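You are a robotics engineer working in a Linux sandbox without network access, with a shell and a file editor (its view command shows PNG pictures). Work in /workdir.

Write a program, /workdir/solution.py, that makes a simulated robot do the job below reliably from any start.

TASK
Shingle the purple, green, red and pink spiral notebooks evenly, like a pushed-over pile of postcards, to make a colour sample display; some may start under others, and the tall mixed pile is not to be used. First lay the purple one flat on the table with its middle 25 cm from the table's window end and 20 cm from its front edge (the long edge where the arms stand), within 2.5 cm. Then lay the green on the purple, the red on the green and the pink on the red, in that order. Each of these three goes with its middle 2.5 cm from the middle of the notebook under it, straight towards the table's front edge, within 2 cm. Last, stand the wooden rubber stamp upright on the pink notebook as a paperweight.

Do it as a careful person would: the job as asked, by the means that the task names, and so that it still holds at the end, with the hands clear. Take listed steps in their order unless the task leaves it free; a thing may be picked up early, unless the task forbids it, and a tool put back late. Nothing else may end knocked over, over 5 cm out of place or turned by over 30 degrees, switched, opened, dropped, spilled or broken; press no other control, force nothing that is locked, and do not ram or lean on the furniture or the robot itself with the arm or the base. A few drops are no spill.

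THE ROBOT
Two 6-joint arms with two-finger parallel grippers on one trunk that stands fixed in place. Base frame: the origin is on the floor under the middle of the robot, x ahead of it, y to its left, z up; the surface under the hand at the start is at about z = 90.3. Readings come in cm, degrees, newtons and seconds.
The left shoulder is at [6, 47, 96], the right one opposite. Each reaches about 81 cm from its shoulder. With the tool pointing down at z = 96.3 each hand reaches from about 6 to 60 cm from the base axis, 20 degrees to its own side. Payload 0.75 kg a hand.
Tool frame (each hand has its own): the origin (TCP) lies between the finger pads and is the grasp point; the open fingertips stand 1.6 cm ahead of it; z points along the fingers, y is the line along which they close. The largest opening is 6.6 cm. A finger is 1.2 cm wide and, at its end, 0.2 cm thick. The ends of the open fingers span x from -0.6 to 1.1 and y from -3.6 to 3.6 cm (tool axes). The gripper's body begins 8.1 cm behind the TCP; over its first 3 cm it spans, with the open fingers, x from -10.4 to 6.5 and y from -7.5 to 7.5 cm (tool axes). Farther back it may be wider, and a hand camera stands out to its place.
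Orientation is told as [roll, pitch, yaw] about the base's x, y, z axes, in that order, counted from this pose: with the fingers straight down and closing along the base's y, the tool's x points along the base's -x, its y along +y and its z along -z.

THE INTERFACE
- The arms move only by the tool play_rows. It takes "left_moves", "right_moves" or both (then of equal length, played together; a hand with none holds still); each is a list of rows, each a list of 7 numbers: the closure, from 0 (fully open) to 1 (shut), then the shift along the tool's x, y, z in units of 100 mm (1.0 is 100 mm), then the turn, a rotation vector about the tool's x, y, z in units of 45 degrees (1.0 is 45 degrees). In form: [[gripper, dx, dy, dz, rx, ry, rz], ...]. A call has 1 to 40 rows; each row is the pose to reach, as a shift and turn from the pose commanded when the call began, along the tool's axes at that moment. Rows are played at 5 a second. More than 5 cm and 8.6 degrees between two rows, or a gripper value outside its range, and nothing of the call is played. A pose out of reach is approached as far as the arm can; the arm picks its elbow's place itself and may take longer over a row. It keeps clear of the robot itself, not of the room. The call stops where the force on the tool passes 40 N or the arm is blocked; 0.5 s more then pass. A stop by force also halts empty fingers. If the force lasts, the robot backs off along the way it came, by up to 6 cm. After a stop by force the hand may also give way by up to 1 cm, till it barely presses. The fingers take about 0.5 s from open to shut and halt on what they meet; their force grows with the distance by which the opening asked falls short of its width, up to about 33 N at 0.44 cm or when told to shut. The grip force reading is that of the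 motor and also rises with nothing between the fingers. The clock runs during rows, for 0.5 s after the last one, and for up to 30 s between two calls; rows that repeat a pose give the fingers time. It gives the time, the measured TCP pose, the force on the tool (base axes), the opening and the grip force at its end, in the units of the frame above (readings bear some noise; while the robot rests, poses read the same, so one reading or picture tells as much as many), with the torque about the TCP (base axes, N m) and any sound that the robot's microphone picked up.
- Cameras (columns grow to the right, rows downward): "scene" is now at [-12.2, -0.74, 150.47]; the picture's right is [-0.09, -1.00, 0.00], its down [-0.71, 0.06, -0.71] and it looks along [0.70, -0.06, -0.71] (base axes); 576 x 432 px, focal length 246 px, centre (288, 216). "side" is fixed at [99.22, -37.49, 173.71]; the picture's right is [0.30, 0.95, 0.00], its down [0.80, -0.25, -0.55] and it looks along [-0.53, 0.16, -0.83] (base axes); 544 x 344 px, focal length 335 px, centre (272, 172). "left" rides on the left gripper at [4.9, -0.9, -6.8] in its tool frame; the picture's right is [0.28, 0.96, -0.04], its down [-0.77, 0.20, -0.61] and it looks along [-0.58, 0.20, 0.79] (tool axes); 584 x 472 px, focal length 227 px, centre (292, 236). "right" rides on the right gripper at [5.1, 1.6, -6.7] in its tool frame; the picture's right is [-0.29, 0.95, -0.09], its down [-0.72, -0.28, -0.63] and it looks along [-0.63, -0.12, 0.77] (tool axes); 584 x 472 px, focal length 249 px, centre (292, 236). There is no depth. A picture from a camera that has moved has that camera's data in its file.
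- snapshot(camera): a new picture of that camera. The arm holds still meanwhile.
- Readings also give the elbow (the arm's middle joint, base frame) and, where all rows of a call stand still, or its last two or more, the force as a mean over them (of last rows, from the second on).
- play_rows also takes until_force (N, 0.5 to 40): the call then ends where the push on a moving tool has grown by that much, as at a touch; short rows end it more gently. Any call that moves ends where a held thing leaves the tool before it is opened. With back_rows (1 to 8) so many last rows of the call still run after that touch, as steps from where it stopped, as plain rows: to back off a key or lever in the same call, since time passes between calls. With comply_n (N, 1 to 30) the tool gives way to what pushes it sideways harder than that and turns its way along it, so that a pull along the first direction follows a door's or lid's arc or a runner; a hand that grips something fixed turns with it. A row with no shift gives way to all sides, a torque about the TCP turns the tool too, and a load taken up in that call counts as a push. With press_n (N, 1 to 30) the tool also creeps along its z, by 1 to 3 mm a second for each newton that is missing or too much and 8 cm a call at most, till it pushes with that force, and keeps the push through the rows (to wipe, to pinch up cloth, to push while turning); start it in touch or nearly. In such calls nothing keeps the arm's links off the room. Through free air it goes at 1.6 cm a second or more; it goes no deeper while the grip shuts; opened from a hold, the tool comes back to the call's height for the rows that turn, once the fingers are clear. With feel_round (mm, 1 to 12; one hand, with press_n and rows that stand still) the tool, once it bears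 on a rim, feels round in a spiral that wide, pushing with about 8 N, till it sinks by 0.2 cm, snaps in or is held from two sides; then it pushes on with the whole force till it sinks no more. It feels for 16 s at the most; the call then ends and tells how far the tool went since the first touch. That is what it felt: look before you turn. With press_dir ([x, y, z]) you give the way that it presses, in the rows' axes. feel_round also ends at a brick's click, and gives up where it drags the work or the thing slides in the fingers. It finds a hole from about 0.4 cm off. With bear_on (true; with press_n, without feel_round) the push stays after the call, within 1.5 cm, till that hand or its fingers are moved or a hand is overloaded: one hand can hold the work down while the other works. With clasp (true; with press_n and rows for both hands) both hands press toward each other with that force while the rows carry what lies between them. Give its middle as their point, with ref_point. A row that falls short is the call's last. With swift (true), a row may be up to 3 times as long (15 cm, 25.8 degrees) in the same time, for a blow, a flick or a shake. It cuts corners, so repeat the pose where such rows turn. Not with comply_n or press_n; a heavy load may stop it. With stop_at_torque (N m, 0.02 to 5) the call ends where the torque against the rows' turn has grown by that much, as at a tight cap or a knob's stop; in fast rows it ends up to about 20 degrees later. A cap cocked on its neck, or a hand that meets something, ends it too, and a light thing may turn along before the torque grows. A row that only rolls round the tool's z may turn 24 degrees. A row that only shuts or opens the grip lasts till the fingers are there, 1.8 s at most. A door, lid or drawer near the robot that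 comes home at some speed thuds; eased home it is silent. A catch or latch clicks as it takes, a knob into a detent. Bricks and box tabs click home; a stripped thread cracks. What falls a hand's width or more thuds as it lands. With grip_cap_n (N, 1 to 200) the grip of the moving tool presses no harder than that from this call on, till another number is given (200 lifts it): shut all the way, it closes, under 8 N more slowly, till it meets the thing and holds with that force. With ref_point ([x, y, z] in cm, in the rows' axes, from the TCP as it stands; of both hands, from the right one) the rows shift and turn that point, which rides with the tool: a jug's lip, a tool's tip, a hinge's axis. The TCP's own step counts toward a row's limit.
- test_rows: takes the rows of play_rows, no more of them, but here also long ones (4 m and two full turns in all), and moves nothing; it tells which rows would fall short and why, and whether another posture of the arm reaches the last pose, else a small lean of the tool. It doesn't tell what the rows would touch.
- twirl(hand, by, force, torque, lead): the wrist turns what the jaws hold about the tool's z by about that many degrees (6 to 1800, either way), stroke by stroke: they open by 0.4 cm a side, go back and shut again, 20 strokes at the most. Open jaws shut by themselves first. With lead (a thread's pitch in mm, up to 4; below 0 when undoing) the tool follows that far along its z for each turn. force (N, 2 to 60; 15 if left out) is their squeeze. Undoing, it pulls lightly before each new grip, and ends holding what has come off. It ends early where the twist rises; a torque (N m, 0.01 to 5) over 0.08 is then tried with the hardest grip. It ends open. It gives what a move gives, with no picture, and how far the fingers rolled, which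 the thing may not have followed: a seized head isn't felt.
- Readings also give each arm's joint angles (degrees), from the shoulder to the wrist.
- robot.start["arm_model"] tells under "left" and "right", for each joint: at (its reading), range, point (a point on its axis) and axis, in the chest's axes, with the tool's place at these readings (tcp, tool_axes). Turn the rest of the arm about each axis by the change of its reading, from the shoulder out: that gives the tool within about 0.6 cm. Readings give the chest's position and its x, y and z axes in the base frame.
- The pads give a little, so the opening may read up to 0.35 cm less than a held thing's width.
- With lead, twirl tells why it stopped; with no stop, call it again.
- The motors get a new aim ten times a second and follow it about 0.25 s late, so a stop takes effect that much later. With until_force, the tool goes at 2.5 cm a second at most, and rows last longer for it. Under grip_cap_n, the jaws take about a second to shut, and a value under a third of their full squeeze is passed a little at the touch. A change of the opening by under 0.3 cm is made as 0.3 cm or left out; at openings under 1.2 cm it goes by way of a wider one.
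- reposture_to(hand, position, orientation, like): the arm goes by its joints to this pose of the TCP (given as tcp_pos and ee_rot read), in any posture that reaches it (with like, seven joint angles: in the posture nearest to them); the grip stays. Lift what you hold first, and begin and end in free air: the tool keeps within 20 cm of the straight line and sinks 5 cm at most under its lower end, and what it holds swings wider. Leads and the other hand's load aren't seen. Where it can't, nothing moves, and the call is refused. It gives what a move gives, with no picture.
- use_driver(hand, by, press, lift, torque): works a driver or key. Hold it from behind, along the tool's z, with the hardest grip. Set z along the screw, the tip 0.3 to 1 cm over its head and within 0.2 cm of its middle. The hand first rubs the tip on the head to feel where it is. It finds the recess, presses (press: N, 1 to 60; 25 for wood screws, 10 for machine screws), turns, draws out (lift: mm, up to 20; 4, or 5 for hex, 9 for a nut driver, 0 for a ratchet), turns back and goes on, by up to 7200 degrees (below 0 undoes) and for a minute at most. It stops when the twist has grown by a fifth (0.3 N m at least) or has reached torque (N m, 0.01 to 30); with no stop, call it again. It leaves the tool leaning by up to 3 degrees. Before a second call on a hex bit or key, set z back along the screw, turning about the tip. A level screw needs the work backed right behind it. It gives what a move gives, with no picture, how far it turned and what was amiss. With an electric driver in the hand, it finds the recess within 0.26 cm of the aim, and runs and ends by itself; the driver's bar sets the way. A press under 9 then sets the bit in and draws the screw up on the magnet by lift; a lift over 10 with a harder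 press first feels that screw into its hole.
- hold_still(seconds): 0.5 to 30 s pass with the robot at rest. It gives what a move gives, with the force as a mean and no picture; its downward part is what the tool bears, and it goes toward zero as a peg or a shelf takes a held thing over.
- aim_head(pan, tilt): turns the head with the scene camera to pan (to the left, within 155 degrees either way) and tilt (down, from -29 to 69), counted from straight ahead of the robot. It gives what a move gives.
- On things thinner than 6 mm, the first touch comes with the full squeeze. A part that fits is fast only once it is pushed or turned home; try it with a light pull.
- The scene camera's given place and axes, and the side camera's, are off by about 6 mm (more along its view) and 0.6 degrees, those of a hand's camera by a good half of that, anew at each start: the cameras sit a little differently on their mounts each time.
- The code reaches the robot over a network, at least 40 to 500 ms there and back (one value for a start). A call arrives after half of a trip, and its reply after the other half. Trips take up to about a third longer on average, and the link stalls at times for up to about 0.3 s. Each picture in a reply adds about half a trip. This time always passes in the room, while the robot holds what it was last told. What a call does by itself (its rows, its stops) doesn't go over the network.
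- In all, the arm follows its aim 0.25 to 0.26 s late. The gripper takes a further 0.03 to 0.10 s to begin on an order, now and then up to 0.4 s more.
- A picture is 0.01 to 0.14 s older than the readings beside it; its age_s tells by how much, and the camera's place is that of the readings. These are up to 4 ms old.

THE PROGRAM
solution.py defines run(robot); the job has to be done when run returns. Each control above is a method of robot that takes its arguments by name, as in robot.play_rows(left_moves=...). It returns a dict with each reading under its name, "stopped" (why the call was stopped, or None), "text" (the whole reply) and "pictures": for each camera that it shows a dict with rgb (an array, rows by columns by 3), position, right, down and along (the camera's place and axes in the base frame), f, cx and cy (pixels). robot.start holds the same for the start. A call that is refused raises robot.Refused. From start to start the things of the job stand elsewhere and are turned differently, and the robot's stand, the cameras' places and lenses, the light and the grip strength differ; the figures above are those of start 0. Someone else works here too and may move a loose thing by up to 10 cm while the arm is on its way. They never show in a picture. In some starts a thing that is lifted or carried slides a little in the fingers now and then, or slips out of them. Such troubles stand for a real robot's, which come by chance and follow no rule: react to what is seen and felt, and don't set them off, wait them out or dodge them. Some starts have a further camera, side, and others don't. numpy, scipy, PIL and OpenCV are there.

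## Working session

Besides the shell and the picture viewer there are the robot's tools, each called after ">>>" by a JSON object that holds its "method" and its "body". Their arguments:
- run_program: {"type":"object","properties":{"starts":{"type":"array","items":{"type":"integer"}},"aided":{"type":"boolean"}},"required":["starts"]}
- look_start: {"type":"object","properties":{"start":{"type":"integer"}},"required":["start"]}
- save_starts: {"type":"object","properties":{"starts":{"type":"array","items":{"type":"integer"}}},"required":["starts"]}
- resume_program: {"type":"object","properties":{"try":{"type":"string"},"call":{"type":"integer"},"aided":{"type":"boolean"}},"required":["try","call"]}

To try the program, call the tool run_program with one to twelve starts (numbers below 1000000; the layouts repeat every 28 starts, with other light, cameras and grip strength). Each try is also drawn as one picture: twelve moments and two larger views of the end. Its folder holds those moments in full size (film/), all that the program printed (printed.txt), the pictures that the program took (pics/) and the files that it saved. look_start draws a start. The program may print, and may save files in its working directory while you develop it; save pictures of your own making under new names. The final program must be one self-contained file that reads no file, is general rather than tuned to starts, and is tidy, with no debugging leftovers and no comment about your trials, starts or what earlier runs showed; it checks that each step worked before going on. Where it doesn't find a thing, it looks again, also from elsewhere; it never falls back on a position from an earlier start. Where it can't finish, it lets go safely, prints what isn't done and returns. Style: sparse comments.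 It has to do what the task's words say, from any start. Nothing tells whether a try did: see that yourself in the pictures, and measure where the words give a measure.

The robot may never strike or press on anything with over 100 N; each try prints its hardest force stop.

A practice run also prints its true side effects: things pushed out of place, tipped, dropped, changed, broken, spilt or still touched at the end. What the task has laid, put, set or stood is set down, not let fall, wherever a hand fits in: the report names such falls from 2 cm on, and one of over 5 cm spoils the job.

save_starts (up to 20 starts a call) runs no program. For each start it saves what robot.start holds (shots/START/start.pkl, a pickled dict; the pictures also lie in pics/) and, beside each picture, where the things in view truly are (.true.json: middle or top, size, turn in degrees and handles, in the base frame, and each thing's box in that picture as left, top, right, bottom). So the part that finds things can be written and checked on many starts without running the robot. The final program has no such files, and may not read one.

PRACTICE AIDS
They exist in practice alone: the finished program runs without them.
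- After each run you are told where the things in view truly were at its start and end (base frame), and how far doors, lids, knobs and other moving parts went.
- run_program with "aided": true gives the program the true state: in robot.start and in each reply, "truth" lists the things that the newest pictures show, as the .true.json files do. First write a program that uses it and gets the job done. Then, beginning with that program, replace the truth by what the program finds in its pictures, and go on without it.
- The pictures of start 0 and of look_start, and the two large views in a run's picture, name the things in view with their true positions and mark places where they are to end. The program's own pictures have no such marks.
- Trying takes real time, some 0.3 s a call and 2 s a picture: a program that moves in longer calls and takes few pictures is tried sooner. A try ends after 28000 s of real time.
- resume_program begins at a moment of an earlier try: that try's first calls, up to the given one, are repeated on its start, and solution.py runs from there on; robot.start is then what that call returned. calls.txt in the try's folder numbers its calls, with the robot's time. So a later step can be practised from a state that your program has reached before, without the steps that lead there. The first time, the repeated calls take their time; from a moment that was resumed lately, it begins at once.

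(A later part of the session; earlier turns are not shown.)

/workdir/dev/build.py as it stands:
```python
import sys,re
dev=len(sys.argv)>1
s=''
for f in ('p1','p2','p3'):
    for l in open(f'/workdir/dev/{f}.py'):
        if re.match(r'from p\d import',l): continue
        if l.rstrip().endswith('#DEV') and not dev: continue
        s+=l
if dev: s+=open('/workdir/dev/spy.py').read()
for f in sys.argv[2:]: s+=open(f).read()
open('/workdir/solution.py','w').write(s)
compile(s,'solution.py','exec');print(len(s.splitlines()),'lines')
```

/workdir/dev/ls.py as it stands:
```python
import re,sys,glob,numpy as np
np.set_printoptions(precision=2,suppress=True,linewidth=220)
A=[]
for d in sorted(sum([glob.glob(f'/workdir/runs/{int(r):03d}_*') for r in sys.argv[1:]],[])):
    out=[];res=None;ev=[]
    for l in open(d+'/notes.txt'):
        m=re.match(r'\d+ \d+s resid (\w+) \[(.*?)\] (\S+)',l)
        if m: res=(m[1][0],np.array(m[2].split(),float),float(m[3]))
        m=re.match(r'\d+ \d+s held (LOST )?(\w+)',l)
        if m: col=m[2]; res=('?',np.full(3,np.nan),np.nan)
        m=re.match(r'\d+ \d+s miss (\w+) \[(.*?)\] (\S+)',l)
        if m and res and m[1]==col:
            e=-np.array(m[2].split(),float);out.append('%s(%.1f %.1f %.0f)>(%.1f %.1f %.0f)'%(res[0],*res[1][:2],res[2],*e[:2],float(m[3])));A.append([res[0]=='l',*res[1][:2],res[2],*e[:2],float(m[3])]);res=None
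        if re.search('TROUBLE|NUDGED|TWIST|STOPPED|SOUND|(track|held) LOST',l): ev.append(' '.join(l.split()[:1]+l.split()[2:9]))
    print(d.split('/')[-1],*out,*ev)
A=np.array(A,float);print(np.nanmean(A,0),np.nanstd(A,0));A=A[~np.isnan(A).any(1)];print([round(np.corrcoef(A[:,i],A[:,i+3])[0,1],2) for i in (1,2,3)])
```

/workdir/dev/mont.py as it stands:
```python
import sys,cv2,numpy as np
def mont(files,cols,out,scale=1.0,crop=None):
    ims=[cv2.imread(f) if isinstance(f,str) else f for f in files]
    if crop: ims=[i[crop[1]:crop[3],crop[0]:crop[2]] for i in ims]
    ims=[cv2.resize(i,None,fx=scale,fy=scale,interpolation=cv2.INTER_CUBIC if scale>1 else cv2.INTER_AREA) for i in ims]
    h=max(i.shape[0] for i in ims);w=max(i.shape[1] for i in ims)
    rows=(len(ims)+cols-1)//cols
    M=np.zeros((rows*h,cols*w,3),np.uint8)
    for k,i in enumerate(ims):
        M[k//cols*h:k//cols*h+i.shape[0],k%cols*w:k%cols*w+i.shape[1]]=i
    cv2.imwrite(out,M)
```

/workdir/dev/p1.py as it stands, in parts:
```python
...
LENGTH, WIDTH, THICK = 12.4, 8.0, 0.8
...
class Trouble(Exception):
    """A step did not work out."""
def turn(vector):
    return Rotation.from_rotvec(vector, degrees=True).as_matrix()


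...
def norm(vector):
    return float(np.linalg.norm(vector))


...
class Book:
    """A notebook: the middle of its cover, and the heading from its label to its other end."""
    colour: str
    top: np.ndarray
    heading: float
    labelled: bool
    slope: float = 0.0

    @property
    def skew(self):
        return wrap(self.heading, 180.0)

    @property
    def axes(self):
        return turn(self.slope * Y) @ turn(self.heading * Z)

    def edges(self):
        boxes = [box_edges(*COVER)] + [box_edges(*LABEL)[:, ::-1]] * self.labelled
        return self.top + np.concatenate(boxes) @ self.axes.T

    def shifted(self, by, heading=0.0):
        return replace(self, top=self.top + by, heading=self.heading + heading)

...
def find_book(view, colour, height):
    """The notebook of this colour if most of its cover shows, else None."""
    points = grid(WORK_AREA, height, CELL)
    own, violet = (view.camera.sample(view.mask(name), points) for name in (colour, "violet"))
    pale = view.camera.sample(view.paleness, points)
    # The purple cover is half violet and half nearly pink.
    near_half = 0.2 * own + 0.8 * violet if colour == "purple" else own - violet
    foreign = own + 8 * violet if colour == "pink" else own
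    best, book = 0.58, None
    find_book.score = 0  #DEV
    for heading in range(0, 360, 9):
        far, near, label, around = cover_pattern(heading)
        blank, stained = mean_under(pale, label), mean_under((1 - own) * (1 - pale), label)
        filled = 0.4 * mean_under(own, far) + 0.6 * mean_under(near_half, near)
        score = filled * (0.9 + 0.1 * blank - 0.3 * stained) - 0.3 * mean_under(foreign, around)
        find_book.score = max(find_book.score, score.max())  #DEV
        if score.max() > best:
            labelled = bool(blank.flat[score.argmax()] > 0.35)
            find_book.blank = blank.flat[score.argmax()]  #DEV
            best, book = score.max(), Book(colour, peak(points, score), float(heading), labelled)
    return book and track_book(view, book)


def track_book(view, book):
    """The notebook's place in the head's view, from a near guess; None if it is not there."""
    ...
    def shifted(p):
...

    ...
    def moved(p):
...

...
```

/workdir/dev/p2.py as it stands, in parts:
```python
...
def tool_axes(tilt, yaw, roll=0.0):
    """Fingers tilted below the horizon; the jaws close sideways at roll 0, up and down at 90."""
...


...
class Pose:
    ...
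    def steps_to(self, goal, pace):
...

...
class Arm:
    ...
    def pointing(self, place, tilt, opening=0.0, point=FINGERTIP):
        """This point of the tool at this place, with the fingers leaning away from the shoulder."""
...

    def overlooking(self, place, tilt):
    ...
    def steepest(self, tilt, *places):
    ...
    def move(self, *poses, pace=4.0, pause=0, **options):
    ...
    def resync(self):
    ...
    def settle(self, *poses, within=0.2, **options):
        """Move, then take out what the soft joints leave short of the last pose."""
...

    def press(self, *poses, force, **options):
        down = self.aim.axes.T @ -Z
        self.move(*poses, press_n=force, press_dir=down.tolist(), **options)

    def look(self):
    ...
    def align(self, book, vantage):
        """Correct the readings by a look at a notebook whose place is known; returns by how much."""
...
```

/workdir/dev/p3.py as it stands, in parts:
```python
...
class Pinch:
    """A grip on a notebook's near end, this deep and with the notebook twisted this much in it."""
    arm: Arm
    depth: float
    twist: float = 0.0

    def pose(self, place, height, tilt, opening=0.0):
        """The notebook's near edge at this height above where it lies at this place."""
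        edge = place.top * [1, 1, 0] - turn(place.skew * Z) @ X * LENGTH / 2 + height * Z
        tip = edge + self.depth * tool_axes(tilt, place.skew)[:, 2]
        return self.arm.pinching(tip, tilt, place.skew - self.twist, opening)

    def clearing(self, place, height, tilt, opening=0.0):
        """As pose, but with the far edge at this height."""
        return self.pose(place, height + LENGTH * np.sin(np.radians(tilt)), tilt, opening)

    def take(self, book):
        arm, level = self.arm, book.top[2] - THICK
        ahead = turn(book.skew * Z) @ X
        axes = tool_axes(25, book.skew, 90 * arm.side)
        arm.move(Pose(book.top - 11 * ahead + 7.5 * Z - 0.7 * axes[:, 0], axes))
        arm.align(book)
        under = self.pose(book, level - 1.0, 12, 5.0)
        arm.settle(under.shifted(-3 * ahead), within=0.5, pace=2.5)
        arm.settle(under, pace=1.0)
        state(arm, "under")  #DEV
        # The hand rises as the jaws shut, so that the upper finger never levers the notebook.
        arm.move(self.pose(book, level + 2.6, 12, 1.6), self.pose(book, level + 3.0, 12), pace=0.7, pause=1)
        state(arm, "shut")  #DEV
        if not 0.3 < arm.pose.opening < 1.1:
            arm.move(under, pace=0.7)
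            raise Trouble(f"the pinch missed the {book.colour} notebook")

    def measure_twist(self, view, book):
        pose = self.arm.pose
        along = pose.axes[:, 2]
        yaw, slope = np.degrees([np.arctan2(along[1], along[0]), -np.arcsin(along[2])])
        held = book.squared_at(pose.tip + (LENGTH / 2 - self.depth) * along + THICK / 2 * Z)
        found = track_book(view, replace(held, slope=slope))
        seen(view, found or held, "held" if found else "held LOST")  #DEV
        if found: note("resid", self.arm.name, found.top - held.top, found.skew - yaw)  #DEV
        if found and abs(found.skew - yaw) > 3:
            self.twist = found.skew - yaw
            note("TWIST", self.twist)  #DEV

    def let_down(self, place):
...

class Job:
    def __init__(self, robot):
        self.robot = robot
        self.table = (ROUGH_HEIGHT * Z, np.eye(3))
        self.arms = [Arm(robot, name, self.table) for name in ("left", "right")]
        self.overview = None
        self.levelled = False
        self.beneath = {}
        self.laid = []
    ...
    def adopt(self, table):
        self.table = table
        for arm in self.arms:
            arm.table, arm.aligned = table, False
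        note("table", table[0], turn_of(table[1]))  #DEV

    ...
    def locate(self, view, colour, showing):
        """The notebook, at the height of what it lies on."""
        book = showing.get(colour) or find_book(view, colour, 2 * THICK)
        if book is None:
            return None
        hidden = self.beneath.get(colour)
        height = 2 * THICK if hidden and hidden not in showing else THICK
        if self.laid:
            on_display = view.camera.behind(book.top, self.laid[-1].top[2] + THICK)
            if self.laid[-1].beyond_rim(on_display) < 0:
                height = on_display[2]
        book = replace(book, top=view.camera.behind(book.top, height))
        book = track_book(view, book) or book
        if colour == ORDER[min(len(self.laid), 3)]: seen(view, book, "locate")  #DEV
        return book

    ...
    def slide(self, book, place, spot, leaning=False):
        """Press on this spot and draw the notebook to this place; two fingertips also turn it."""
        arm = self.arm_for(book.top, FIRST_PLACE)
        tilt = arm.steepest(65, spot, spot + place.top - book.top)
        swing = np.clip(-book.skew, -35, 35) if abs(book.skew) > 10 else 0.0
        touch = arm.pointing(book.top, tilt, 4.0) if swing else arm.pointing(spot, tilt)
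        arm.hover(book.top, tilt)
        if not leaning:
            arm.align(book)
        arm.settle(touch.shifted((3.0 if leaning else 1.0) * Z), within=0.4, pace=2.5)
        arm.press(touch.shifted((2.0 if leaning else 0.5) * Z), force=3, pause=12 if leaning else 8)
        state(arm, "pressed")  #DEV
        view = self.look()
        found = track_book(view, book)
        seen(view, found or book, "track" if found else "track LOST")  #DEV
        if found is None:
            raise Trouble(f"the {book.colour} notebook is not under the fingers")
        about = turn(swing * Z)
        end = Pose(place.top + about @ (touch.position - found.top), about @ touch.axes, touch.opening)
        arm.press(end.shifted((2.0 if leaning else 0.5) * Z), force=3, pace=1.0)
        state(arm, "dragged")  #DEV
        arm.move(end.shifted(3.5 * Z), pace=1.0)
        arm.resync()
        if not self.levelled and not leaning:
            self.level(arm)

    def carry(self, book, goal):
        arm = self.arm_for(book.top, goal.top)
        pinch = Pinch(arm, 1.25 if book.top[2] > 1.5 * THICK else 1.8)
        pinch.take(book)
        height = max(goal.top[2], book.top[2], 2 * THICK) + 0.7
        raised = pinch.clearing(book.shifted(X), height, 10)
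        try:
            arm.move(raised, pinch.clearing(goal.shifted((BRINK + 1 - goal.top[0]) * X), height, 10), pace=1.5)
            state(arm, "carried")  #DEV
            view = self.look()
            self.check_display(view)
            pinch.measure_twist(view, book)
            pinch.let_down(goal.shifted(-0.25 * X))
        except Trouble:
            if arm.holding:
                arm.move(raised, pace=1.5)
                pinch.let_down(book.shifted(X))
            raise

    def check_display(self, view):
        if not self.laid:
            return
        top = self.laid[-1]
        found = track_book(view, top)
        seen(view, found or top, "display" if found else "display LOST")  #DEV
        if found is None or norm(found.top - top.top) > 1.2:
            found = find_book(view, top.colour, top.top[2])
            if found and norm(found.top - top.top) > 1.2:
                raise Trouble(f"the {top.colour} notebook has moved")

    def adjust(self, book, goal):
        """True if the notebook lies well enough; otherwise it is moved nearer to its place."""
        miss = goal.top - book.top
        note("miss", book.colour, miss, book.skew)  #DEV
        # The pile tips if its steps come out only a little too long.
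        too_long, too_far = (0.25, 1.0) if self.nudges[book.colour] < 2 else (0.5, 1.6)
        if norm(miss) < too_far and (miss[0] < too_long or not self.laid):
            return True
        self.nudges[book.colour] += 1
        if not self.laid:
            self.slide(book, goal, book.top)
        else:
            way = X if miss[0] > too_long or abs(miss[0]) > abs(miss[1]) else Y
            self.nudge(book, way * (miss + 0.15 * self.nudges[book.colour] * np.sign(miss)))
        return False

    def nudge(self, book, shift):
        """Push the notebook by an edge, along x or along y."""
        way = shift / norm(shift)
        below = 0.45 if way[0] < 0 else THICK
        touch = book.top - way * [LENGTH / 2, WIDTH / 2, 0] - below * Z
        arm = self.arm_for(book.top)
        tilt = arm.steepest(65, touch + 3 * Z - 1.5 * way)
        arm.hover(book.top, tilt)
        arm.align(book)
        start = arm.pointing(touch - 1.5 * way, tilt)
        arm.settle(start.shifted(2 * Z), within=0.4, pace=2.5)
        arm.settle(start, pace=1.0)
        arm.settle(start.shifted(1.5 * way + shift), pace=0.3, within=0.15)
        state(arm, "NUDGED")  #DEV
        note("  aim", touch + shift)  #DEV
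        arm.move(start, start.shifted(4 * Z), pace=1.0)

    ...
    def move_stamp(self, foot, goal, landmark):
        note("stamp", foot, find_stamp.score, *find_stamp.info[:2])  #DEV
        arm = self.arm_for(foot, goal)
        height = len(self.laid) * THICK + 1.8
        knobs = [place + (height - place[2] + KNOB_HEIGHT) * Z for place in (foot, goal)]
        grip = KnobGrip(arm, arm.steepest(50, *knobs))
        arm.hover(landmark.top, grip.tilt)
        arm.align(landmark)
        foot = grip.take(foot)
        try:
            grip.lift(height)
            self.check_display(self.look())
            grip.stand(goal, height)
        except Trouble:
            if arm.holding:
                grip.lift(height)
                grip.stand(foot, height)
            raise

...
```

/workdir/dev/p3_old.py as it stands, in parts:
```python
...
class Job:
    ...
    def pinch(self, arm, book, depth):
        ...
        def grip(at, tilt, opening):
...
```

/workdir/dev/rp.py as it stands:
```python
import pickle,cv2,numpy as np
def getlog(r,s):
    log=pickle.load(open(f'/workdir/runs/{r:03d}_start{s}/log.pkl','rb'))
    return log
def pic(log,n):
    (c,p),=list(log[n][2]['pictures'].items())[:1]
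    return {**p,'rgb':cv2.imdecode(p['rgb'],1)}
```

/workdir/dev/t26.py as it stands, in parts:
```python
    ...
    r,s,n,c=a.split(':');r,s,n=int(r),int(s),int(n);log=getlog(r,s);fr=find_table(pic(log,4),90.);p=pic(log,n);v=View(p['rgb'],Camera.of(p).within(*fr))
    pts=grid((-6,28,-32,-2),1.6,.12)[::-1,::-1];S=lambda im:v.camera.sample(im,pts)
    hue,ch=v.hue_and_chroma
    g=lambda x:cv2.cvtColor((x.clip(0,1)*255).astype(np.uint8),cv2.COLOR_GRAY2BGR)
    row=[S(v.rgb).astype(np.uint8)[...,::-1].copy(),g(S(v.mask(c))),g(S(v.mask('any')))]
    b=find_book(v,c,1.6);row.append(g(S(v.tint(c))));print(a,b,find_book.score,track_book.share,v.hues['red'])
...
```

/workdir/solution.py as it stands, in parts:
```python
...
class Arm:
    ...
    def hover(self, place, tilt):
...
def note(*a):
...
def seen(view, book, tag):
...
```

```bash
cd /workdir/dev && sed -i 's/blank.flat\[score.argmax()\] > 0.35/blank.flat[score.argmax()] > 0.5/' p1.py && sed -i "s/g(S(v.mask('any')))/g(S(v.paleness))/; s/grid((-6,28,-32,-2)/grid((0,34,-40,-10)/" t26.py && python3 t26.py 9:8:141:pink 8:4:151:pink 13:19:173:pink 13:22:212:pink
```

```text
9:8:141:pink Book(colour='pink', top=array([  9.60817519, -22.89839272,   1.6       ]), heading=np.float64(-0.8574805824317349), labelled=False, slope=0.0) 0.75072205 [0.55 0.25 1.   1.  ] (np.float32(332.8198), 373)
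8:4:151:pink Book(colour='pink', top=array([ 16.76681325, -25.20167629,   1.6       ]), heading=np.float64(4.0573300507391235), labelled=False, slope=0.0) 0.72559047 [0.2 0.  1.  1. ] (np.float32(338.19107), 373)
13:19:173:pink Book(colour='pink', top=array([ 14.98790607, -25.08706792,   1.6       ]), heading=np.float64(-0.6556004917565217), labelled=False, slope=0.0) 0.72061354 [0.95 0.7  1.   0.75] (np.float32(335.23743), 373)
13:22:212:pink Book(colour='pink', top=array([ 14.61365058, -23.32434541,   1.6       ]), heading=np.float64(0.22377399517201016), labelled=False, slope=0.0) 0.73260415 [0.2  0.15 1.   1.  ] (np.float32(332.92184), 373)
```

View /tmp/a.png

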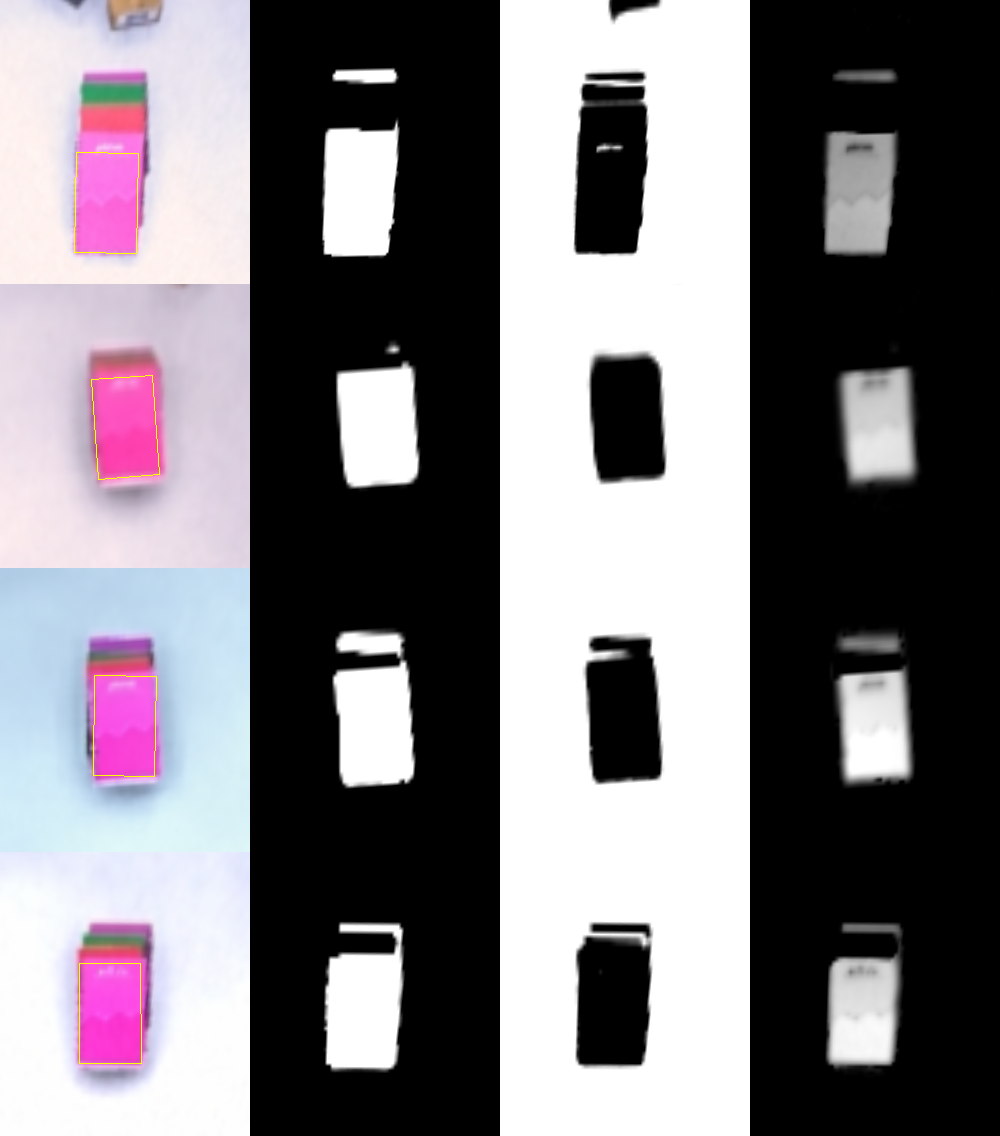

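```bash
cd /workdir/dev && python3 ls.py 11 12 13 | cut -c1-190; python3 - <<'E'
s=open('p2.py').read()
s=s.replace('''    def press(self''','''    def creep(self, start, goal):
        """Follow a line closely: each short step takes out what the last one left."""
        for pose in start.steps_to(goal, 0.5):
            self.resync()
            self.move(pose)

    def press(self''')
open('p2.py','w').write(s)
s=open('p3.py').read()
s=s.replace('''    def take(self, book):
        arm, level = self.arm, book.top[2] - THICK
        ahead = turn(book.skew * Z) @ X
        axes = tool_axes(25, book.skew, 90 * arm.side)
        arm.move(Pose(book.top - 11 * ahead + 7.5 * Z - 0.7 * axes[:, 0], axes))
        arm.align(book)
        under = self.pose(book, level - 1.0, 12, 5.0)
        arm.settle(under.shifted(-3 * ahead), within=0.5, pace=2.5)
''','''    def vantage(self, book):
        return Pose(book.top - 11 * book.ahead + 8.3 * Z, tool_axes(25, book.skew, 90 * self.arm.side))

    def take(self, book):
        arm, level = self.arm, book.top[2] - THICK
        under = self.pose(book, level - 1.0, 12, 5.0)
        arm.settle(under.shifted(-3 * book.ahead), within=0.5, pace=2.5)
''')
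s=s.replace("turn(place.skew * Z) @ X * LENGTH / 2 + height * Z","place.ahead * LENGTH / 2 + height * Z - self.aside * Y")
s=s.replace('''    """A grip on a notebook's near end, this deep and with the notebook twisted this much in it."""''','''    """A grip this deep on a notebook's near end; twist and aside tell how the notebook sits in it."""''')
s=s.replace("    twist: float = 0.0\n","    twist: float = 0.0\n    aside: float = 0.0\n")
s=s.replace('''        if found and abs(found.skew - yaw) > 3:
            self.twist = found.skew - yaw
            note("TWIST", self.twist)  #DEV
''','''        if found:
            self.twist = found.skew - yaw if abs(found.skew - yaw) > 3 else 0.0
            self.aside = 0.7 * (found.top[1] - held.top[1] - lever * np.sin(np.radians(self.twist)))
            if self.twist: note("TWIST", self.twist)  #DEV
''')
s=s.replace("        along = pose.axes[:, 2]\n","        along, lever = pose.axes[:, 2], LENGTH / 2 - self.depth\n").replace("(LENGTH / 2 - self.depth) * along","lever * along")
s=s.replace("measure_twist","measure")
s=s.replace("            arm.table, arm.aligned = table, False\n","            arm.table = table\n")
s=s.replace('''        arm.hover(book.top, tilt)
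        if not leaning:
            arm.align(book)
''','''        if leaning:
            arm.move(arm.overlooking(book.top, tilt))
        else:
            self.approach(arm, book, arm.overlooking(book.top, tilt))
''')
s=s.replace('''        pinch.take(book)
''','''        self.approach(arm, book, pinch.vantage(book))
        pinch.take(book)
''')
s=s.replace('''        arm.hover(book.top, tilt)
        arm.align(book)
        start = arm.pointing(touch - 1.5 * way, tilt)
        arm.settle(start.shifted(2 * Z), within=0.4, pace=2.5)
        arm.settle(start, pace=1.0)
        arm.settle(start.shifted(1.5 * way + shift), pace=0.3, within=0.15)
''','''        self.approach(arm, book, arm.overlooking(book.top, tilt))
        start, end = arm.pointing(touch - 1.5 * way, tilt), arm.pointing(touch + shift, tilt)
        above = start.shifted(1.2 * Z - way)
        arm.settle(above.shifted(Z), above, within=0.4, pace=2.5)
        arm.creep(above, start)
        arm.creep(start, end)
''')
s=s.replace("        arm.move(start, start.shifted(4 * Z), pace=1.0)","        arm.move(start.shifted(0.3 * Z), start.shifted(4 * Z), pace=1.0)")
s=s.replace("tilt = arm.steepest(65, touch + 3 * Z - 1.5 * way)","tilt = arm.steepest(65, touch + 3 * Z - 2.5 * way)")
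s=s.replace('''        arm.hover(landmark.top, grip.tilt)
        arm.align(landmark)
''','''        self.approach(arm, landmark, arm.overlooking(landmark.top, grip.tilt))
''')
a=s.index('    def check_display');b=s.index('    def adjust')
s=s[:a]+'''    def approach(self, arm, book, vantage):
        """Align the arm by the notebook; a large correction may also mean that this was moved."""
        if arm.align(book, vantage) > 1.4:
            check_unmoved(self.look(), book)
            arm.align(book, vantage)

'''+s[b:]
s=s.replace('''            self.check_display(view)
''','''            if self.laid:
                check_unmoved(view, self.laid[-1])
''')
s=s.replace("self.check_display(self.look())","check_unmoved(self.look(), landmark)")
s=s.replace('''class Job:''','''def check_unmoved(view, book):
    found = track_book(view, book)
    seen(view, found or book, "unmoved" if found else "unmoved LOST")  #DEV
    if found is None or norm(found.top - book.top) > 1.2:
        found = find_book(view, book.colour, book.top[2])
        if found and norm(found.top - book.top) > 1.2:
            raise Trouble(f"the {book.colour} notebook has moved")


class Job:''')
s=s.replace("goal.shifted(-0.25 * X)","goal.shifted(-0.3 * X)").replace("(0.25, 1.0) if","(0.3, 1.25) if")
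open('p3.py','w').write(s)
s=open('p1.py').read()
s=s.replace('''    @property
    def axes(self):
        return turn(self.slope''','''    @property
    def ahead(self):
        return turn(self.skew * Z) @ X

    @property
    def axes(self):
        return turn(self.slope''')
open('p1.py','w').write(s)
E
python3 build.py dev; python3 -m pyflakes ../solution.py 2>&1 | head
```

```text
011_start21 ?(nan nan nan)>(0.6 -0.6 2) ?(nan nan nan)>(0.6 -0.8 2) ?(nan nan nan)>(0.5 -0.3 -2) ?(nan nan nan)>(0.3 -0.2 -1)
011_start9 ?(nan nan nan)>(-0.2 -0.6 2) ?(nan nan nan)>(-0.1 -0.7 3) ?(nan nan nan)>(0.0 -0.0 3) ?(nan nan nan)>(0.1 0.1 3) ?(nan nan nan)>(-0.7 0.1 3) 208 TROUBLE the pink notebook has move
012_start11 r(-0.0 0.2 -0)>(0.7 -0.3 3) r(-0.2 0.2 1)>(0.7 -0.6 2) r(0.3 0.2 1)>(0.8 -0.4 1) r(0.1 0.7 4)>(0.9 -0.3 0) 171 TWIST 3.57
012_start12 r(0.5 -0.1 0)>(0.3 -0.1 1) r(0.2 -0.2 0)>(0.3 -0.2 -1) r(0.1 -0.4 -1)>(-0.1 -0.3 1) r(0.8 -0.0 -0)>(-0.1 -0.2 2)
012_start13 r(0.6 0.2 1)>(0.5 0.3 2) r(0.5 0.2 0)>(-1.5 0.4 1) r(0.1 -0.0 4)>(0.0 -0.1 2) r(-0.0 -0.3 -1)>(0.4 -0.2 -0) 90 NUDGED right tip [ 11.91 -24.25 0.68] 145 TWIST 4.21
012_start14 r(0.4 0.5 -1)>(0.1 0.0 1) r(0.3 0.3 0)>(1.0 0.4 1) r(0.1 -0.2 -1)>(0.4 -0.3 0) r(0.7 -0.3 -2)>(0.3 0.0 0)
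013_start15 r(0.4 0.2 -0)>(0.3 0.1 -0) r(0.3 0.2 -1)>(0.5 0.1 -1) r(0.3 0.0 0)>(0.4 -0.1 1) r(0.8 -0.2 -0)>(0.1 -0.1 2)
013_start16 r(0.2 0.2 1)>(-0.3 0.1 2) r(0.0 0.1 1)>(0.1 0.2 1) r(-0.0 -0.0 -0)>(0.1 -0.1 0) r(-0.1 0.1 1)>(-0.3 0.0 2) 183 NUDGED right tip [ 6.32 -24.67 2.34]
013_start17 r(0.4 0.3 1)>(0.4 -0.2 4) r(0.3 0.0 0)>(1.0 -0.3 1) 91 NUDGED right tip [ 23.77 -25.36 1.64] 96 TROUBLE the green notebook is not where 102 TROUBLE the green notebook is not wher
013_start19 r(0.1 0.3 1)>(0.3 0.2 2) r(0.1 0.2 -1)>(-0.1 0.3 -1) r(0.4 0.0 2)>(0.6 -0.2 3) r(0.3 -0.3 1)>(0.5 -0.3 1)
013_start20 r(0.6 0.5 0)>(0.1 0.8 1) r(0.7 0.6 0)>(0.2 1.0 -1) 120 TROUBLE the red notebook is not where 125 TROUBLE the red notebook is not where 130 TROUBLE the red notebook is not where 1
013_start22 r(0.5 0.5 0)>(-0.2 0.6 -2) r(0.4 0.5 1)>(0.4 0.8 -1) r(0.2 0.1 4)>(-0.5 0.2 2) r(0.4 -0.3 -1)>(-0.2 0.0 0) 37 TROUBLE the purple notebook is not where 42 TROUBLE the purple noteb
[ 0.    0.3   0.11  0.47  0.2  -0.04  1.02] [0.   0.25 0.28 1.28 0.45 0.38 1.4 ]
[np.float64(-0.13), np.float64(0.53), np.float64(0.37)]
1107 lines
python3.13: No module named pyflakes
```

>>> {"method": "run_program", "body": {"starts": [17,18,20,22,23,24], "aided": true}}

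```text
start 17: the program ran to its end; ended at 293 s after 188 calls; force stops 0; side effects: none; picture: runs/014_start17/film.png
truly, at the start (base frame, cm): spiral notebook middle [40.7, -19.0, 90.3], turned -87.0 degrees; packing table window end top [56.1, -5.1, 89.2], turned -87.0 degrees; spiral notebook middle [42.2, -18.9, 89.5], turned -87.0 degrees; spiral notebook middle [39.5, 8.0, 90.3], turned -87.0 degrees; spiral notebook middle [40.9, 8.4, 89.5], turned -87.0 degrees; rubber stamp middle [57.6, -21.9, 93.0], turned 65.0 degrees; notebook cover middle [40.7, -18.8, 90.7], turned to -0.0 degrees (shut 0.0, open 185.0); notebook cover middle [42.2, -18.8, 89.9], turned to -0.0 degrees (shut 0.0, open 185.0); notebook cover middle [39.4, 8.1, 90.7], turned to -0.0 degrees (shut 0.0, open 185.0); notebook cover middle [40.9, 8.2, 89.9], turned to -0.0 degrees (shut 0.0, open 185.0); tape reel middle [46.9, -52.0, 96.5], turned to 0.1 degrees (shut 0.0, open 360.0); tape dispenser middle [44.9, -52.1, 93.7], turned -88.0 degrees; ink pad middle [69.0, 6.3, 90.0], turned -117.0 degrees; nipper handle middle [65.4, -40.2, 89.7], turned to -0.0 degrees (shut 0.0, open 16.0)
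truly, at the end (base frame, cm): spiral notebook middle [48.4, -5.7, 89.5], turned -85.0 degrees; packing table window end top [56.1, -5.1, 89.2], turned -87.0 degrees; spiral notebook middle [47.0, -6.2, 90.3], turned -86.0 degrees; spiral notebook middle [44.7, -6.3, 91.1], turned -86.0 degrees; spiral notebook middle [42.3, -6.2, 91.9], turned -87.0 degrees; rubber stamp middle [43.0, -6.8, 96.2], turned 86.0 degrees; tape end middle [41.5, -52.2, 99.7], its own corners [[37.1, -51.2, 98.0], [37.2, -53.6, 98.0], [45.9, -53.3, 101.7], [45.8, -50.9, 101.7]], 100% lying open; tape reel middle [46.9, -52.0, 96.5], turned to 0.1 degrees (shut 0.0, open 360.0); tape dispenser middle [44.9, -52.1, 93.7], turned -88.0 degrees; notebook cover middle [42.3, -6.4, 92.3], turned to -0.0 degrees (shut 0.0, open 185.0); notebook cover middle [44.7, -6.2, 91.5], turned to -0.0 degrees (shut 0.0, open 185.0); nipper handle middle [65.4, -40.2, 89.7], turned to -0.0 degrees (shut 0.0, open 16.0)
truly, parts that move: notebook cover turns from 0 (shut) to 185 (open) degrees: -0 at the start, -0 to -0 on the way, -0 at the end; notebook cover turns from 0 (shut) to 185 (open) degrees: -0 at the start, -0 to -0 on the way, -0 at the end; notebook cover turns from 0 (shut) to 185 (open) degrees: -0 at the start, -0 to -0 on the way, -0 at the end; notebook cover turns from 0 (shut) to 185 (open) degrees: -0 at the start, -0 to -0 on the way, -0 at the end; tape reel turns from 0 (shut) to 360 (open) degrees: 0.1 at the start, 0.1 to 0.1 on the way, 0.1 at the end; nipper handle turns from 0 (shut) to 16 (open) degrees: -0 at the start, -0 to -0 on the way, -0 at the end; notebook cover turns from 0 (shut) to 185 (open) degrees: -0 at the start, -0 to -0 on the way, -0 at the end; notebook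 cover turns from 0 (shut) to 185 (open) degrees: -0 at the start, -0 to -0 on the way, -0 at the end
Done.

start 18: the program ran to its end; ended at 357 s after 217 calls; force stops 0; side effects: none; picture: runs/014_start18/film.png
truly, at the start (base frame, cm): spiral notebook middle [32.2, -17.4, 90.3], turned -84.0 degrees; packing table window end top [46.8, -2.7, 89.1], turned -84.0 degrees; spiral notebook middle [33.7, -17.2, 89.5], turned -84.0 degrees; spiral notebook middle [29.6, 9.5, 90.3], turned -84.0 degrees; spiral notebook middle [31.0, 10.0, 89.5], turned -84.0 degrees; rubber stamp middle [48.1, 3.3, 93.0], turned -80.0 degrees; notebook cover middle [32.2, -17.2, 90.7], turned to -0.0 degrees (shut 0.0, open 185.0); notebook cover middle [29.5, 9.7, 90.7], turned to -0.0 degrees (shut 0.0, open 185.0); notebook cover middle [33.7, -17.1, 89.9], turned to -0.0 degrees (shut 0.0, open 185.0); notebook cover middle [31.0, 9.8, 89.9], turned to -0.0 degrees (shut 0.0, open 185.0); ink pad middle [59.6, 8.4, 89.9], turned -81.0 degrees; tape end middle [34.8, -50.5, 99.7], its own corners [[30.3, -49.8, 98.0], [30.5, -52.1, 98.0], [39.2, -51.3, 101.7], [39.0, -49.0, 101.7]], 100% lying open; wire nippers middle [56.7, -36.1, 89.6], turned -53.0 degrees; tape reel middle [40.1, -50.0, 96.5], turned to 0.1 degrees (shut 0.0, open 360.0); marker pen middle [62.9, -10.1, 90.0], turned -26.0 degrees; tape dispenser middle [38.1, -50.2, 93.7], turned -85.0 degrees
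truly, at the end (base frame, cm): spiral notebook middle [39.3, -4.2, 89.5], turned -82.0 degrees; packing table window end top [46.8, -2.7, 89.1], turned -84.0 degrees; spiral notebook middle [37.1, -4.6, 90.3], turned -80.0 degrees; spiral notebook middle [34.2, -4.2, 91.1], turned -86.0 degrees; spiral notebook middle [31.7, -3.8, 91.9], turned -84.0 degrees; rubber stamp middle [33.1, -3.5, 96.2], turned -95.0 degrees; tape end middle [34.8, -50.5, 99.7], its own corners [[30.3, -49.8, 98.0], [30.5, -52.1, 98.0], [39.2, -51.3, 101.7], [39.0, -49.0, 101.7]], 100% lying open; tape reel middle [40.1, -50.0, 96.5], turned to 0.1 degrees (shut 0.0, open 360.0); tape dispenser middle [38.1, -50.2, 93.7], turned -85.0 degrees; wire nippers middle [56.7, -36.1, 89.6], turned -53.0 degrees; nipper handle middle [58.0, -40.0, 89.6], turned to -0.0 degrees (shut 0.0, open 16.0); notebook cover middle [61.3, -50.9, 93.9], turned to -0.0 degrees (shut 0.0, open 185.0); spiral notebook middle [61.3, -50.7, 93.5], turned -78.0 degrees; notebook cover middle [61.2, -51.3, 93.1], turned to -0.0 degrees (shut 0.0, open 185.0); spiral notebook middle [61.3, -51.5, 92.7], turned -78.0 degrees; notebook cover middle [61.2, -51.2, 92.3], turned to -0.0 degrees (shut 0.0, open 185.0)
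truly, parts that move: notebook cover turns from 0 (shut) to 185 (open) degrees: -0 at the start, -0 to -0 on the way, -0 at the end; notebook cover turns from 0 (shut) to 185 (open) degrees: -0 at the start, -0 to -0 on the way, -0 at the end; notebook cover turns from 0 (shut) to 185 (open) degrees: -0 at the start, -0 to -0 on the way, -0 at the end; notebook cover turns from 0 (shut) to 185 (open) degrees: -0 at the start, -0 to -0 on the way, -0 at the end; tape reel turns from 0 (shut) to 360 (open) degrees: 0.1 at the start, 0.1 to 0.1 on the way, 0.1 at the end; nipper handle turns from 0 (shut) to 16 (open) degrees: -0 at the start, -0 to -0 on the way, -0 at the end; notebook cover turns from 0 (shut) to 185 (open) degrees: -0 at the start, -0 to -0 on the way, -0 at the end; notebook cover turns from 0 (shut) to 185 (open) degrees: -0 at the start, -0 to -0 on the way, -0 at the end
Done.

start 20: the program ran to its end; ended at 1021 s after 727 calls; force stops 0; side effects: notebook green tipped; notebook green on the floor; picture: runs/014_start20/film.png
truly, at the start (base frame, cm): spiral notebook middle [39.2, -16.2, 90.2], turned -97.0 degrees; packing table window end top [56.7, -5.0, 89.1], turned -97.0 degrees; spiral notebook middle [40.7, -16.4, 89.4], turned -97.0 degrees; spiral notebook middle [42.5, 10.6, 90.2], turned -97.0 degrees; spiral notebook middle [44.0, 10.8, 89.4], turned -97.0 degrees; rubber stamp middle [60.8, -12.8, 93.0], turned -157.0 degrees; notebook cover middle [39.3, -16.0, 90.6], turned to -0.0 degrees (shut 0.0, open 185.0); notebook cover middle [40.7, -16.2, 89.8], turned to -0.0 degrees (shut 0.0, open 185.0); notebook cover middle [42.5, 10.8, 90.6], turned to -0.0 degrees (shut 0.0, open 185.0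); notebook cover middle [44.0, 10.6, 89.8], turned to -0.0 degrees (shut 0.0, open 185.0); tape reel middle [39.9, -49.8, 96.4], turned to 0.1 degrees (shut 0.0, open 360.0); tape dispenser middle [37.9, -49.5, 93.7], turned -97.0 degrees; nipper handle middle [62.0, -43.8, 89.6], turned to -0.0 degrees (shut 0.0, open 16.0); wire nippers middle [66.0, -42.5, 89.6], turned -142.0 degrees; spiral notebook middle [60.4, -55.0, 93.4], turned -91.0 degrees; notebook cover middle [60.4, -55.2, 93.8], turned to -0.0 degrees (shut 0.0, open 185.0)
truly, at the end (base frame, cm): spiral notebook middle [36.7, -4.3, 89.4], turned -97.0 degrees; packing table window end top [56.7, -5.0, 89.1], turned -97.0 degrees; spiral notebook middle [26.7, -14.7, 2.2], turned -73.0 degrees; spiral notebook middle [46.6, 6.3, 89.4], turned -96.0 degrees; spiral notebook middle [32.9, 8.8, 89.4], turned -98.0 degrees; rubber stamp middle [60.8, -12.8, 93.0], turned -157.0 degrees; tape end middle [34.5, -49.1, 99.6], its own corners [[30.3, -47.4, 97.9], [30.0, -49.8, 97.9], [38.6, -50.8, 101.6], [38.9, -48.5, 101.6]], 100% lying open; tape reel middle [39.9, -49.8, 96.4], turned to 0.1 degrees (shut 0.0, open 360.0); tape dispenser middle [37.9, -49.5, 93.7], turned -97.0 degrees; wrapping film sheet middle [33.8, -73.1, 89.1], its own corners [[23.9, -54.5, 89.1], [18.4, -87.4, 89.1], [43.6, -91.7, 89.1], [49.2, -58.7, 89.1]], 100% lying open; wrapping film sheet middle [33.8, -73.2, 89.1], its own corners [[23.8, -54.7, 89.1], [18.6, -87.7, 89.1], [43.9, -91.7, 89.1], [49.1, -58.7, 89.1]], 100% lying open; wrapping film sheet middle [33.9, -73.4, 89.1], its own corners [[23.8, -55.0, 89.1], [18.7, -88.0, 89.1], [44.1, -91.9, 89.1], [49.1, -58.9, 89.1]], 100% lying open; notebook cover middle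 [57.8, -61.5, 94.6], turned to -0.0 degrees (shut 0.0, open 185.0); notebook cover middle [60.4, -55.2, 93.8], turned to -0.0 degrees (shut 0.0, open 185.0); spiral notebook middle [57.8, -61.6, 94.2], turned -69.0 degrees; spiral notebook middle [60.4, -55.0, 93.4], turned -91.0 degrees
truly, parts that move: notebook cover turns from 0 (shut) to 185 (open) degrees: -0 at the start, -0 to -0 on the way, -0 at the end; notebook cover turns from 0 (shut) to 185 (open) degrees: -0 at the start, -0 to -0 on the way, -0 at the end; notebook cover turns from 0 (shut) to 185 (open) degrees: -0 at the start, -0 to -0 on the way, -0 at the end; notebook cover turns from 0 (shut) to 185 (open) degrees: -0 at the start, -0 to -0 on the way, -0 at the end; tape reel turns from 0 (shut) to 360 (open) degrees: 0.1 at the start, 0.1 to 0.1 on the way, 0.1 at the end; nipper handle turns from 0 (shut) to 16 (open) degrees: -0 at the start, -0 to -0 on the way, -0 at the end; notebook cover turns from 0 (shut) to 185 (open) degrees: -0 at the start, -0 to -0 on the way, -0 at the end; notebook cover turns from 0 (shut) to 185 (open) degrees: -0 at the start, -0 to -0 on the way, -0 at the end
Setback: the pink notebook is not where it was
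Not done: laying the purple notebook, laying the green notebook, laying the red notebook, laying the pink notebook, standing the stamp on top.

start 22: the program ran to its end; ended at 363 s after 253 calls; force stops 0; side effects: none; picture: runs/014_start22/film.png
truly, at the start (base frame, cm): spiral notebook middle [35.7, -20.5, 91.6], turned -90.0 degrees; packing table window end top [51.6, -7.2, 90.5], turned -90.0 degrees; spiral notebook middle [37.2, -20.5, 90.8], turned -90.0 degrees; spiral notebook middle [35.5, 6.5, 91.6], turned -90.0 degrees; spiral notebook middle [37.0, 6.9, 90.8], turned -90.0 degrees; rubber stamp middle [63.7, -27.8, 94.4], turned -153.0 degrees; notebook cover middle [35.5, 6.7, 92.0], turned to -0.0 degrees (shut 0.0, open 185.0); notebook cover middle [37.0, 6.7, 91.2], turned to -0.0 degrees (shut 0.0, open 185.0); notebook cover middle [35.7, -20.3, 92.0], turned to -0.0 degrees (shut 0.0, open 185.0); notebook cover middle [37.2, -20.3, 91.2], turned to -0.0 degrees (shut 0.0, open 185.0); tape end middle [35.3, -53.8, 101.0], its own corners [[30.9, -52.6, 99.3], [30.9, -55.0, 99.3], [39.6, -55.0, 103.0], [39.6, -52.6, 103.0]], 100% lying open; tape reel middle [40.6, -53.8, 97.8], turned to 0.1 degrees (shut 0.0, open 360.0); tape dispenser middle [38.6, -53.8, 95.1], turned -90.0 degrees; wire nippers middle [57.7, -44.9, 91.0], turned -64.0 degrees; ink pad middle [71.2, 6.1, 91.3], turned -108.0 degrees
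truly, at the end (base frame, cm): spiral notebook middle [43.6, -7.1, 90.8], turned -90.0 degrees; packing table window end top [51.6, -7.2, 90.5], turned -90.0 degrees; spiral notebook middle [42.0, -6.7, 91.6], turned -91.0 degrees; spiral notebook middle [39.2, -6.4, 92.4], turned -88.0 degrees; spiral notebook middle [37.2, -5.7, 93.2], turned -88.0 degrees; rubber stamp middle [38.5, -6.8, 97.6], turned -120.0 degrees; tape end middle [35.3, -53.8, 101.0], its own corners [[30.9, -52.6, 99.3], [30.9, -55.0, 99.3], [39.6, -55.0, 103.0], [39.6, -52.6, 103.0]], 100% lying open; tape reel middle [40.6, -53.8, 97.8], turned to 0.1 degrees (shut 0.0, open 360.0); tape dispenser middle [38.6, -53.8, 95.1], turned -90.0 degrees; wire nippers middle [57.7, -44.9, 91.0], turned -64.0 degrees; nipper handle middle [58.2, -49.0, 91.0], turned to -0.0 degrees (shut 0.0, open 16.0); notebook cover middle [37.2, -5.8, 93.6], turned to -0.0 degrees (shut 0.0, open 185.0); notebook cover middle [39.2, -6.2, 92.8], turned to -0.0 degrees (shut 0.0, open 185.0); notebook cover middle [61.7, -56.5, 95.2], turned to -0.0 degrees (shut 0.0, open 185.0); spiral notebook middle [61.6, -56.3, 94.8], turned -83.0 degrees; notebook cover middle [61.5, -56.9, 94.4], turned to -0.0 degrees (shut 0.0, open 185.0)
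truly, parts that move: notebook cover turns from 0 (shut) to 185 (open) degrees: -0 at the start, -0 to -0 on the way, -0 at the end; notebook cover turns from 0 (shut) to 185 (open) degrees: -0 at the start, -0 to -0 on the way, -0 at the end; notebook cover turns from 0 (shut) to 185 (open) degrees: -0 at the start, -0 to -0 on the way, -0 at the end; notebook cover turns from 0 (shut) to 185 (open) degrees: -0 at the start, -0 to -0 on the way, -0 at the end; tape reel turns from 0 (shut) to 360 (open) degrees: 0.1 at the start, 0.1 to 0.1 on the way, 0.1 at the end; nipper handle turns from 0 (shut) to 16 (open) degrees: -0 at the start, -0 to -0 on the way, -0 at the end; notebook cover turns from 0 (shut) to 185 (open) degrees: -0 at the start, -0 to -0 on the way, -0 at the end; notebook cover turns from 0 (shut) to 185 (open) degrees: -0 at the start, -0 to -0 on the way, -0 at the end
Done.

start 23: the program ran to its end; ended at 682 s after 427 calls; force stops 0; side effects: none; picture: runs/014_start23/film.png
truly, at the start (base frame, cm): spiral notebook middle [41.9, -29.0, 91.2], turned -90.0 degrees; packing table window end top [57.8, -15.7, 90.1], turned -90.0 degrees; spiral notebook middle [43.4, -29.0, 90.4], turned -90.0 degrees; spiral notebook middle [41.7, -2.0, 91.2], turned -90.0 degrees; spiral notebook middle [43.2, -1.6, 90.4], turned -90.0 degrees; rubber stamp middle [67.1, -24.8, 94.0], turned 138.0 degrees; notebook cover middle [41.7, -1.8, 91.6], turned to -0.0 degrees (shut 0.0, open 185.0); notebook cover middle [43.2, -1.8, 90.8], turned to -0.0 degrees (shut 0.0, open 185.0); notebook cover middle [41.9, -28.8, 91.6], turned to -0.0 degrees (shut 0.0, open 185.0); notebook cover middle [43.4, -28.8, 90.8],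 turned to -0.0 degrees (shut 0.0, open 185.0); tape end middle [41.5, -62.2, 100.6], its own corners [[37.1, -61.0, 98.9], [37.1, -63.4, 98.9], [45.8, -63.4, 102.6], [45.8, -61.0, 102.6]], 100% lying open; tape reel middle [46.8, -62.2, 97.4], turned to 0.1 degrees (shut 0.0, open 360.0); tape dispenser middle [44.8, -62.2, 94.7], turned -90.0 degrees; wire nippers middle [62.0, -55.3, 90.6], turned -79.0 degrees
truly, at the end (base frame, cm): spiral notebook middle [58.5, -16.4, 90.4], turned -91.0 degrees; packing table window end top [57.8, -15.7, 90.1], turned -90.0 degrees; spiral notebook middle [48.3, -16.1, 90.9], turned -88.0 degrees; spiral notebook middle [45.6, -15.9, 91.5], turned -86.0 degrees; spiral notebook middle [43.0, -15.6, 92.1], turned -88.0 degrees; rubber stamp middle [43.8, -15.9, 96.5], turned 159.0 degrees; tape end middle [41.5, -62.2, 100.6], its own corners [[37.1, -61.0, 98.9], [37.1, -63.4, 98.9], [45.8, -63.4, 102.6], [45.8, -61.0, 102.6]], 100% lying open; tape reel middle [46.8, -62.2, 97.4], turned to 0.1 degrees (shut 0.0, open 360.0); tape dispenser middle [44.8, -62.2, 94.7], turned -90.0 degrees; notebook cover middle [43.0, -15.8, 92.5], turned to -0.0 degrees (shut 0.0, open 185.0); notebook cover middle [45.6, -15.7, 91.9], turned to -0.0 degrees (shut 0.0, open 185.0); notebook cover middle [48.2, -15.9, 91.3], turned to -0.0 degrees (shut 0.0, open 185.0); wire nippers middle [62.0, -55.3, 90.6], turned -79.0 degrees; nipper handle middle [61.4, -59.4, 90.6], turned to -0.0 degrees (shut 0.0, open 16.0); notebook cover middle [58.5, -16.2, 90.8], turned to -0.0 degrees (shut 0.0, open 185.0)
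truly, parts that move: notebook cover turns from 0 (shut) to 185 (open) degrees: -0 at the start, -0 to -0 on the way, -0 at the end; notebook cover turns from 0 (shut) to 185 (open) degrees: -0 at the start, -0 to -0 on the way, -0 at the end; notebook cover turns from 0 (shut) to 185 (open) degrees: -0 at the start, -0 to -0 on the way, -0 at the end; notebook cover turns from 0 (shut) to 185 (open) degrees: -0 at the start, -0 to -0 on the way, -0 at the end; tape reel turns from 0 (shut) to 360 (open) degrees: 0.1 at the start, 0.1 to 0.1 on the way, 0.1 at the end; nipper handle turns from 0 (shut) to 16 (open) degrees: -0 at the start, -0 to -0 on the way, -0 at the end; notebook cover turns from 0 (shut) to 185 (open) degrees: -0 at the start, -0 to -0 on the way, -0 at the end; notebook cover turns from 0 (shut) to 185 (open) degrees: -0 at the start, -0 to -0 on the way, -0 at the end
Setback: the right arm stopped: stopped in row 8 (right hand): the held thing left the tool; the commanded pose is now the measured one
Done.

start 24: the program ran to its end; ended at 275 s after 197 calls; force stops 0; side effects: none; picture: runs/014_start24/film.png
truly, at the start (base frame, cm): spiral notebook middle [36.9, -27.6, 91.0], turned -97.0 degrees; packing table window end top [54.3, -16.4, 89.9], turned -97.0 degrees; spiral notebook middle [38.4, -27.8, 90.2], turned -97.0 degrees; spiral notebook middle [40.1, -0.8, 91.0], turned -97.0 degrees; spiral notebook middle [41.6, -0.6, 90.2], turned -97.0 degrees; rubber stamp middle [57.5, -39.1, 93.8], turned -24.0 degrees; notebook cover middle [40.1, -0.6, 91.4], turned to -0.0 degrees (shut 0.0, open 185.0); notebook cover middle [41.6, -0.8, 90.6], turned to -0.0 degrees (shut 0.0, open 185.0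); notebook cover middle [36.9, -27.4, 91.4], turned to -0.0 degrees (shut 0.0, open 185.0); notebook cover middle [38.4, -27.6, 90.6], turned to -0.0 degrees (shut 0.0, open 185.0); tape end middle [32.3, -60.5, 100.4], its own corners [[28.1, -58.8, 98.7], [27.8, -61.2, 98.7], [36.4, -62.3, 102.4], [36.7, -59.9, 102.4]], 100% lying open; tape reel middle [37.7, -61.2, 97.2], turned to 0.1 degrees (shut 0.0, open 360.0); tape dispenser middle [35.7, -61.0, 94.5], turned -97.0 degrees; wire nippers middle [57.8, -49.4, 90.4], turned -98.0 degrees; nipper handle middle [55.9, -53.1, 90.4], turned to -0.0 degrees (shut 0.0, open 16.0); ink pad middle [68.5, -11.7, 90.7], turned -64.0 degrees
truly, at the end (base frame, cm): spiral notebook middle [46.6, -15.1, 90.2], turned -92.0 degrees; packing table window end top [54.3, -16.4, 89.9], turned -97.0 degrees; spiral notebook middle [44.2, -14.4, 91.0], turned -94.0 degrees; spiral notebook middle [42.2, -14.3, 91.8], turned -94.0 degrees; spiral notebook middle [40.2, -13.7, 92.6], turned -92.0 degrees; rubber stamp middle [40.5, -13.8, 97.0], turned 10.0 degrees; tape end middle [32.3, -60.5, 100.4], its own corners [[28.1, -58.8, 98.7], [27.8, -61.2, 98.7], [36.4, -62.3, 102.4], [36.7, -59.9, 102.4]], 100% lying open; tape reel middle [37.7, -61.2, 97.2], turned to 0.1 degrees (shut 0.0, open 360.0); tape dispenser middle [35.7, -61.0, 94.5], turned -97.0 degrees; nipper handle middle [55.9, -53.1, 90.4], turned to -0.0 degrees (shut 0.0, open 16.0); wire nippers middle [57.8, -49.4, 90.4], turned -98.0 degrees; notebook cover middle [40.2, -13.9, 93.0], turned to -0.0 degrees (shut 0.0, open 185.0); notebook cover middle [42.2, -14.1, 92.2], turned to -0.0 degrees (shut 0.0, open 185.0); notebook cover middle [58.2,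 -66.5, 94.6], turned to -0.0 degrees (shut 0.0, open 185.0); spiral notebook middle [58.2, -66.3, 94.2], turned -90.0 degrees; notebook cover middle [44.2, -14.3, 91.4], turned to -0.0 degrees (shut 0.0, open 185.0)
truly, parts that move: notebook cover turns from 0 (shut) to 185 (open) degrees: -0 at the start, -0 to -0 on the way, -0 at the end; notebook cover turns from 0 (shut) to 185 (open) degrees: -0 at the start, -0 to -0 on the way, -0 at the end; notebook cover turns from 0 (shut) to 185 (open) degrees: -0 at the start, -0 to -0 on the way, -0 at the end; notebook cover turns from 0 (shut) to 185 (open) degrees: -0 at the start, -0 to -0 on the way, -0 at the end; tape reel turns from 0 (shut) to 360 (open) degrees: 0.1 at the start, 0.1 to 0.1 on the way, 0.1 at the end; nipper handle turns from 0 (shut) to 16 (open) degrees: -0 at the start, -0 to -0 on the way, -0 at the end; notebook cover turns from 0 (shut) to 185 (open) degrees: -0 at the start, -0 to -0 on the way, -0 at the end; notebook cover turns from 0 (shut) to 185 (open) degrees: -0 at the start, -0 to -0 on the way, -0 at the end
Done.
```

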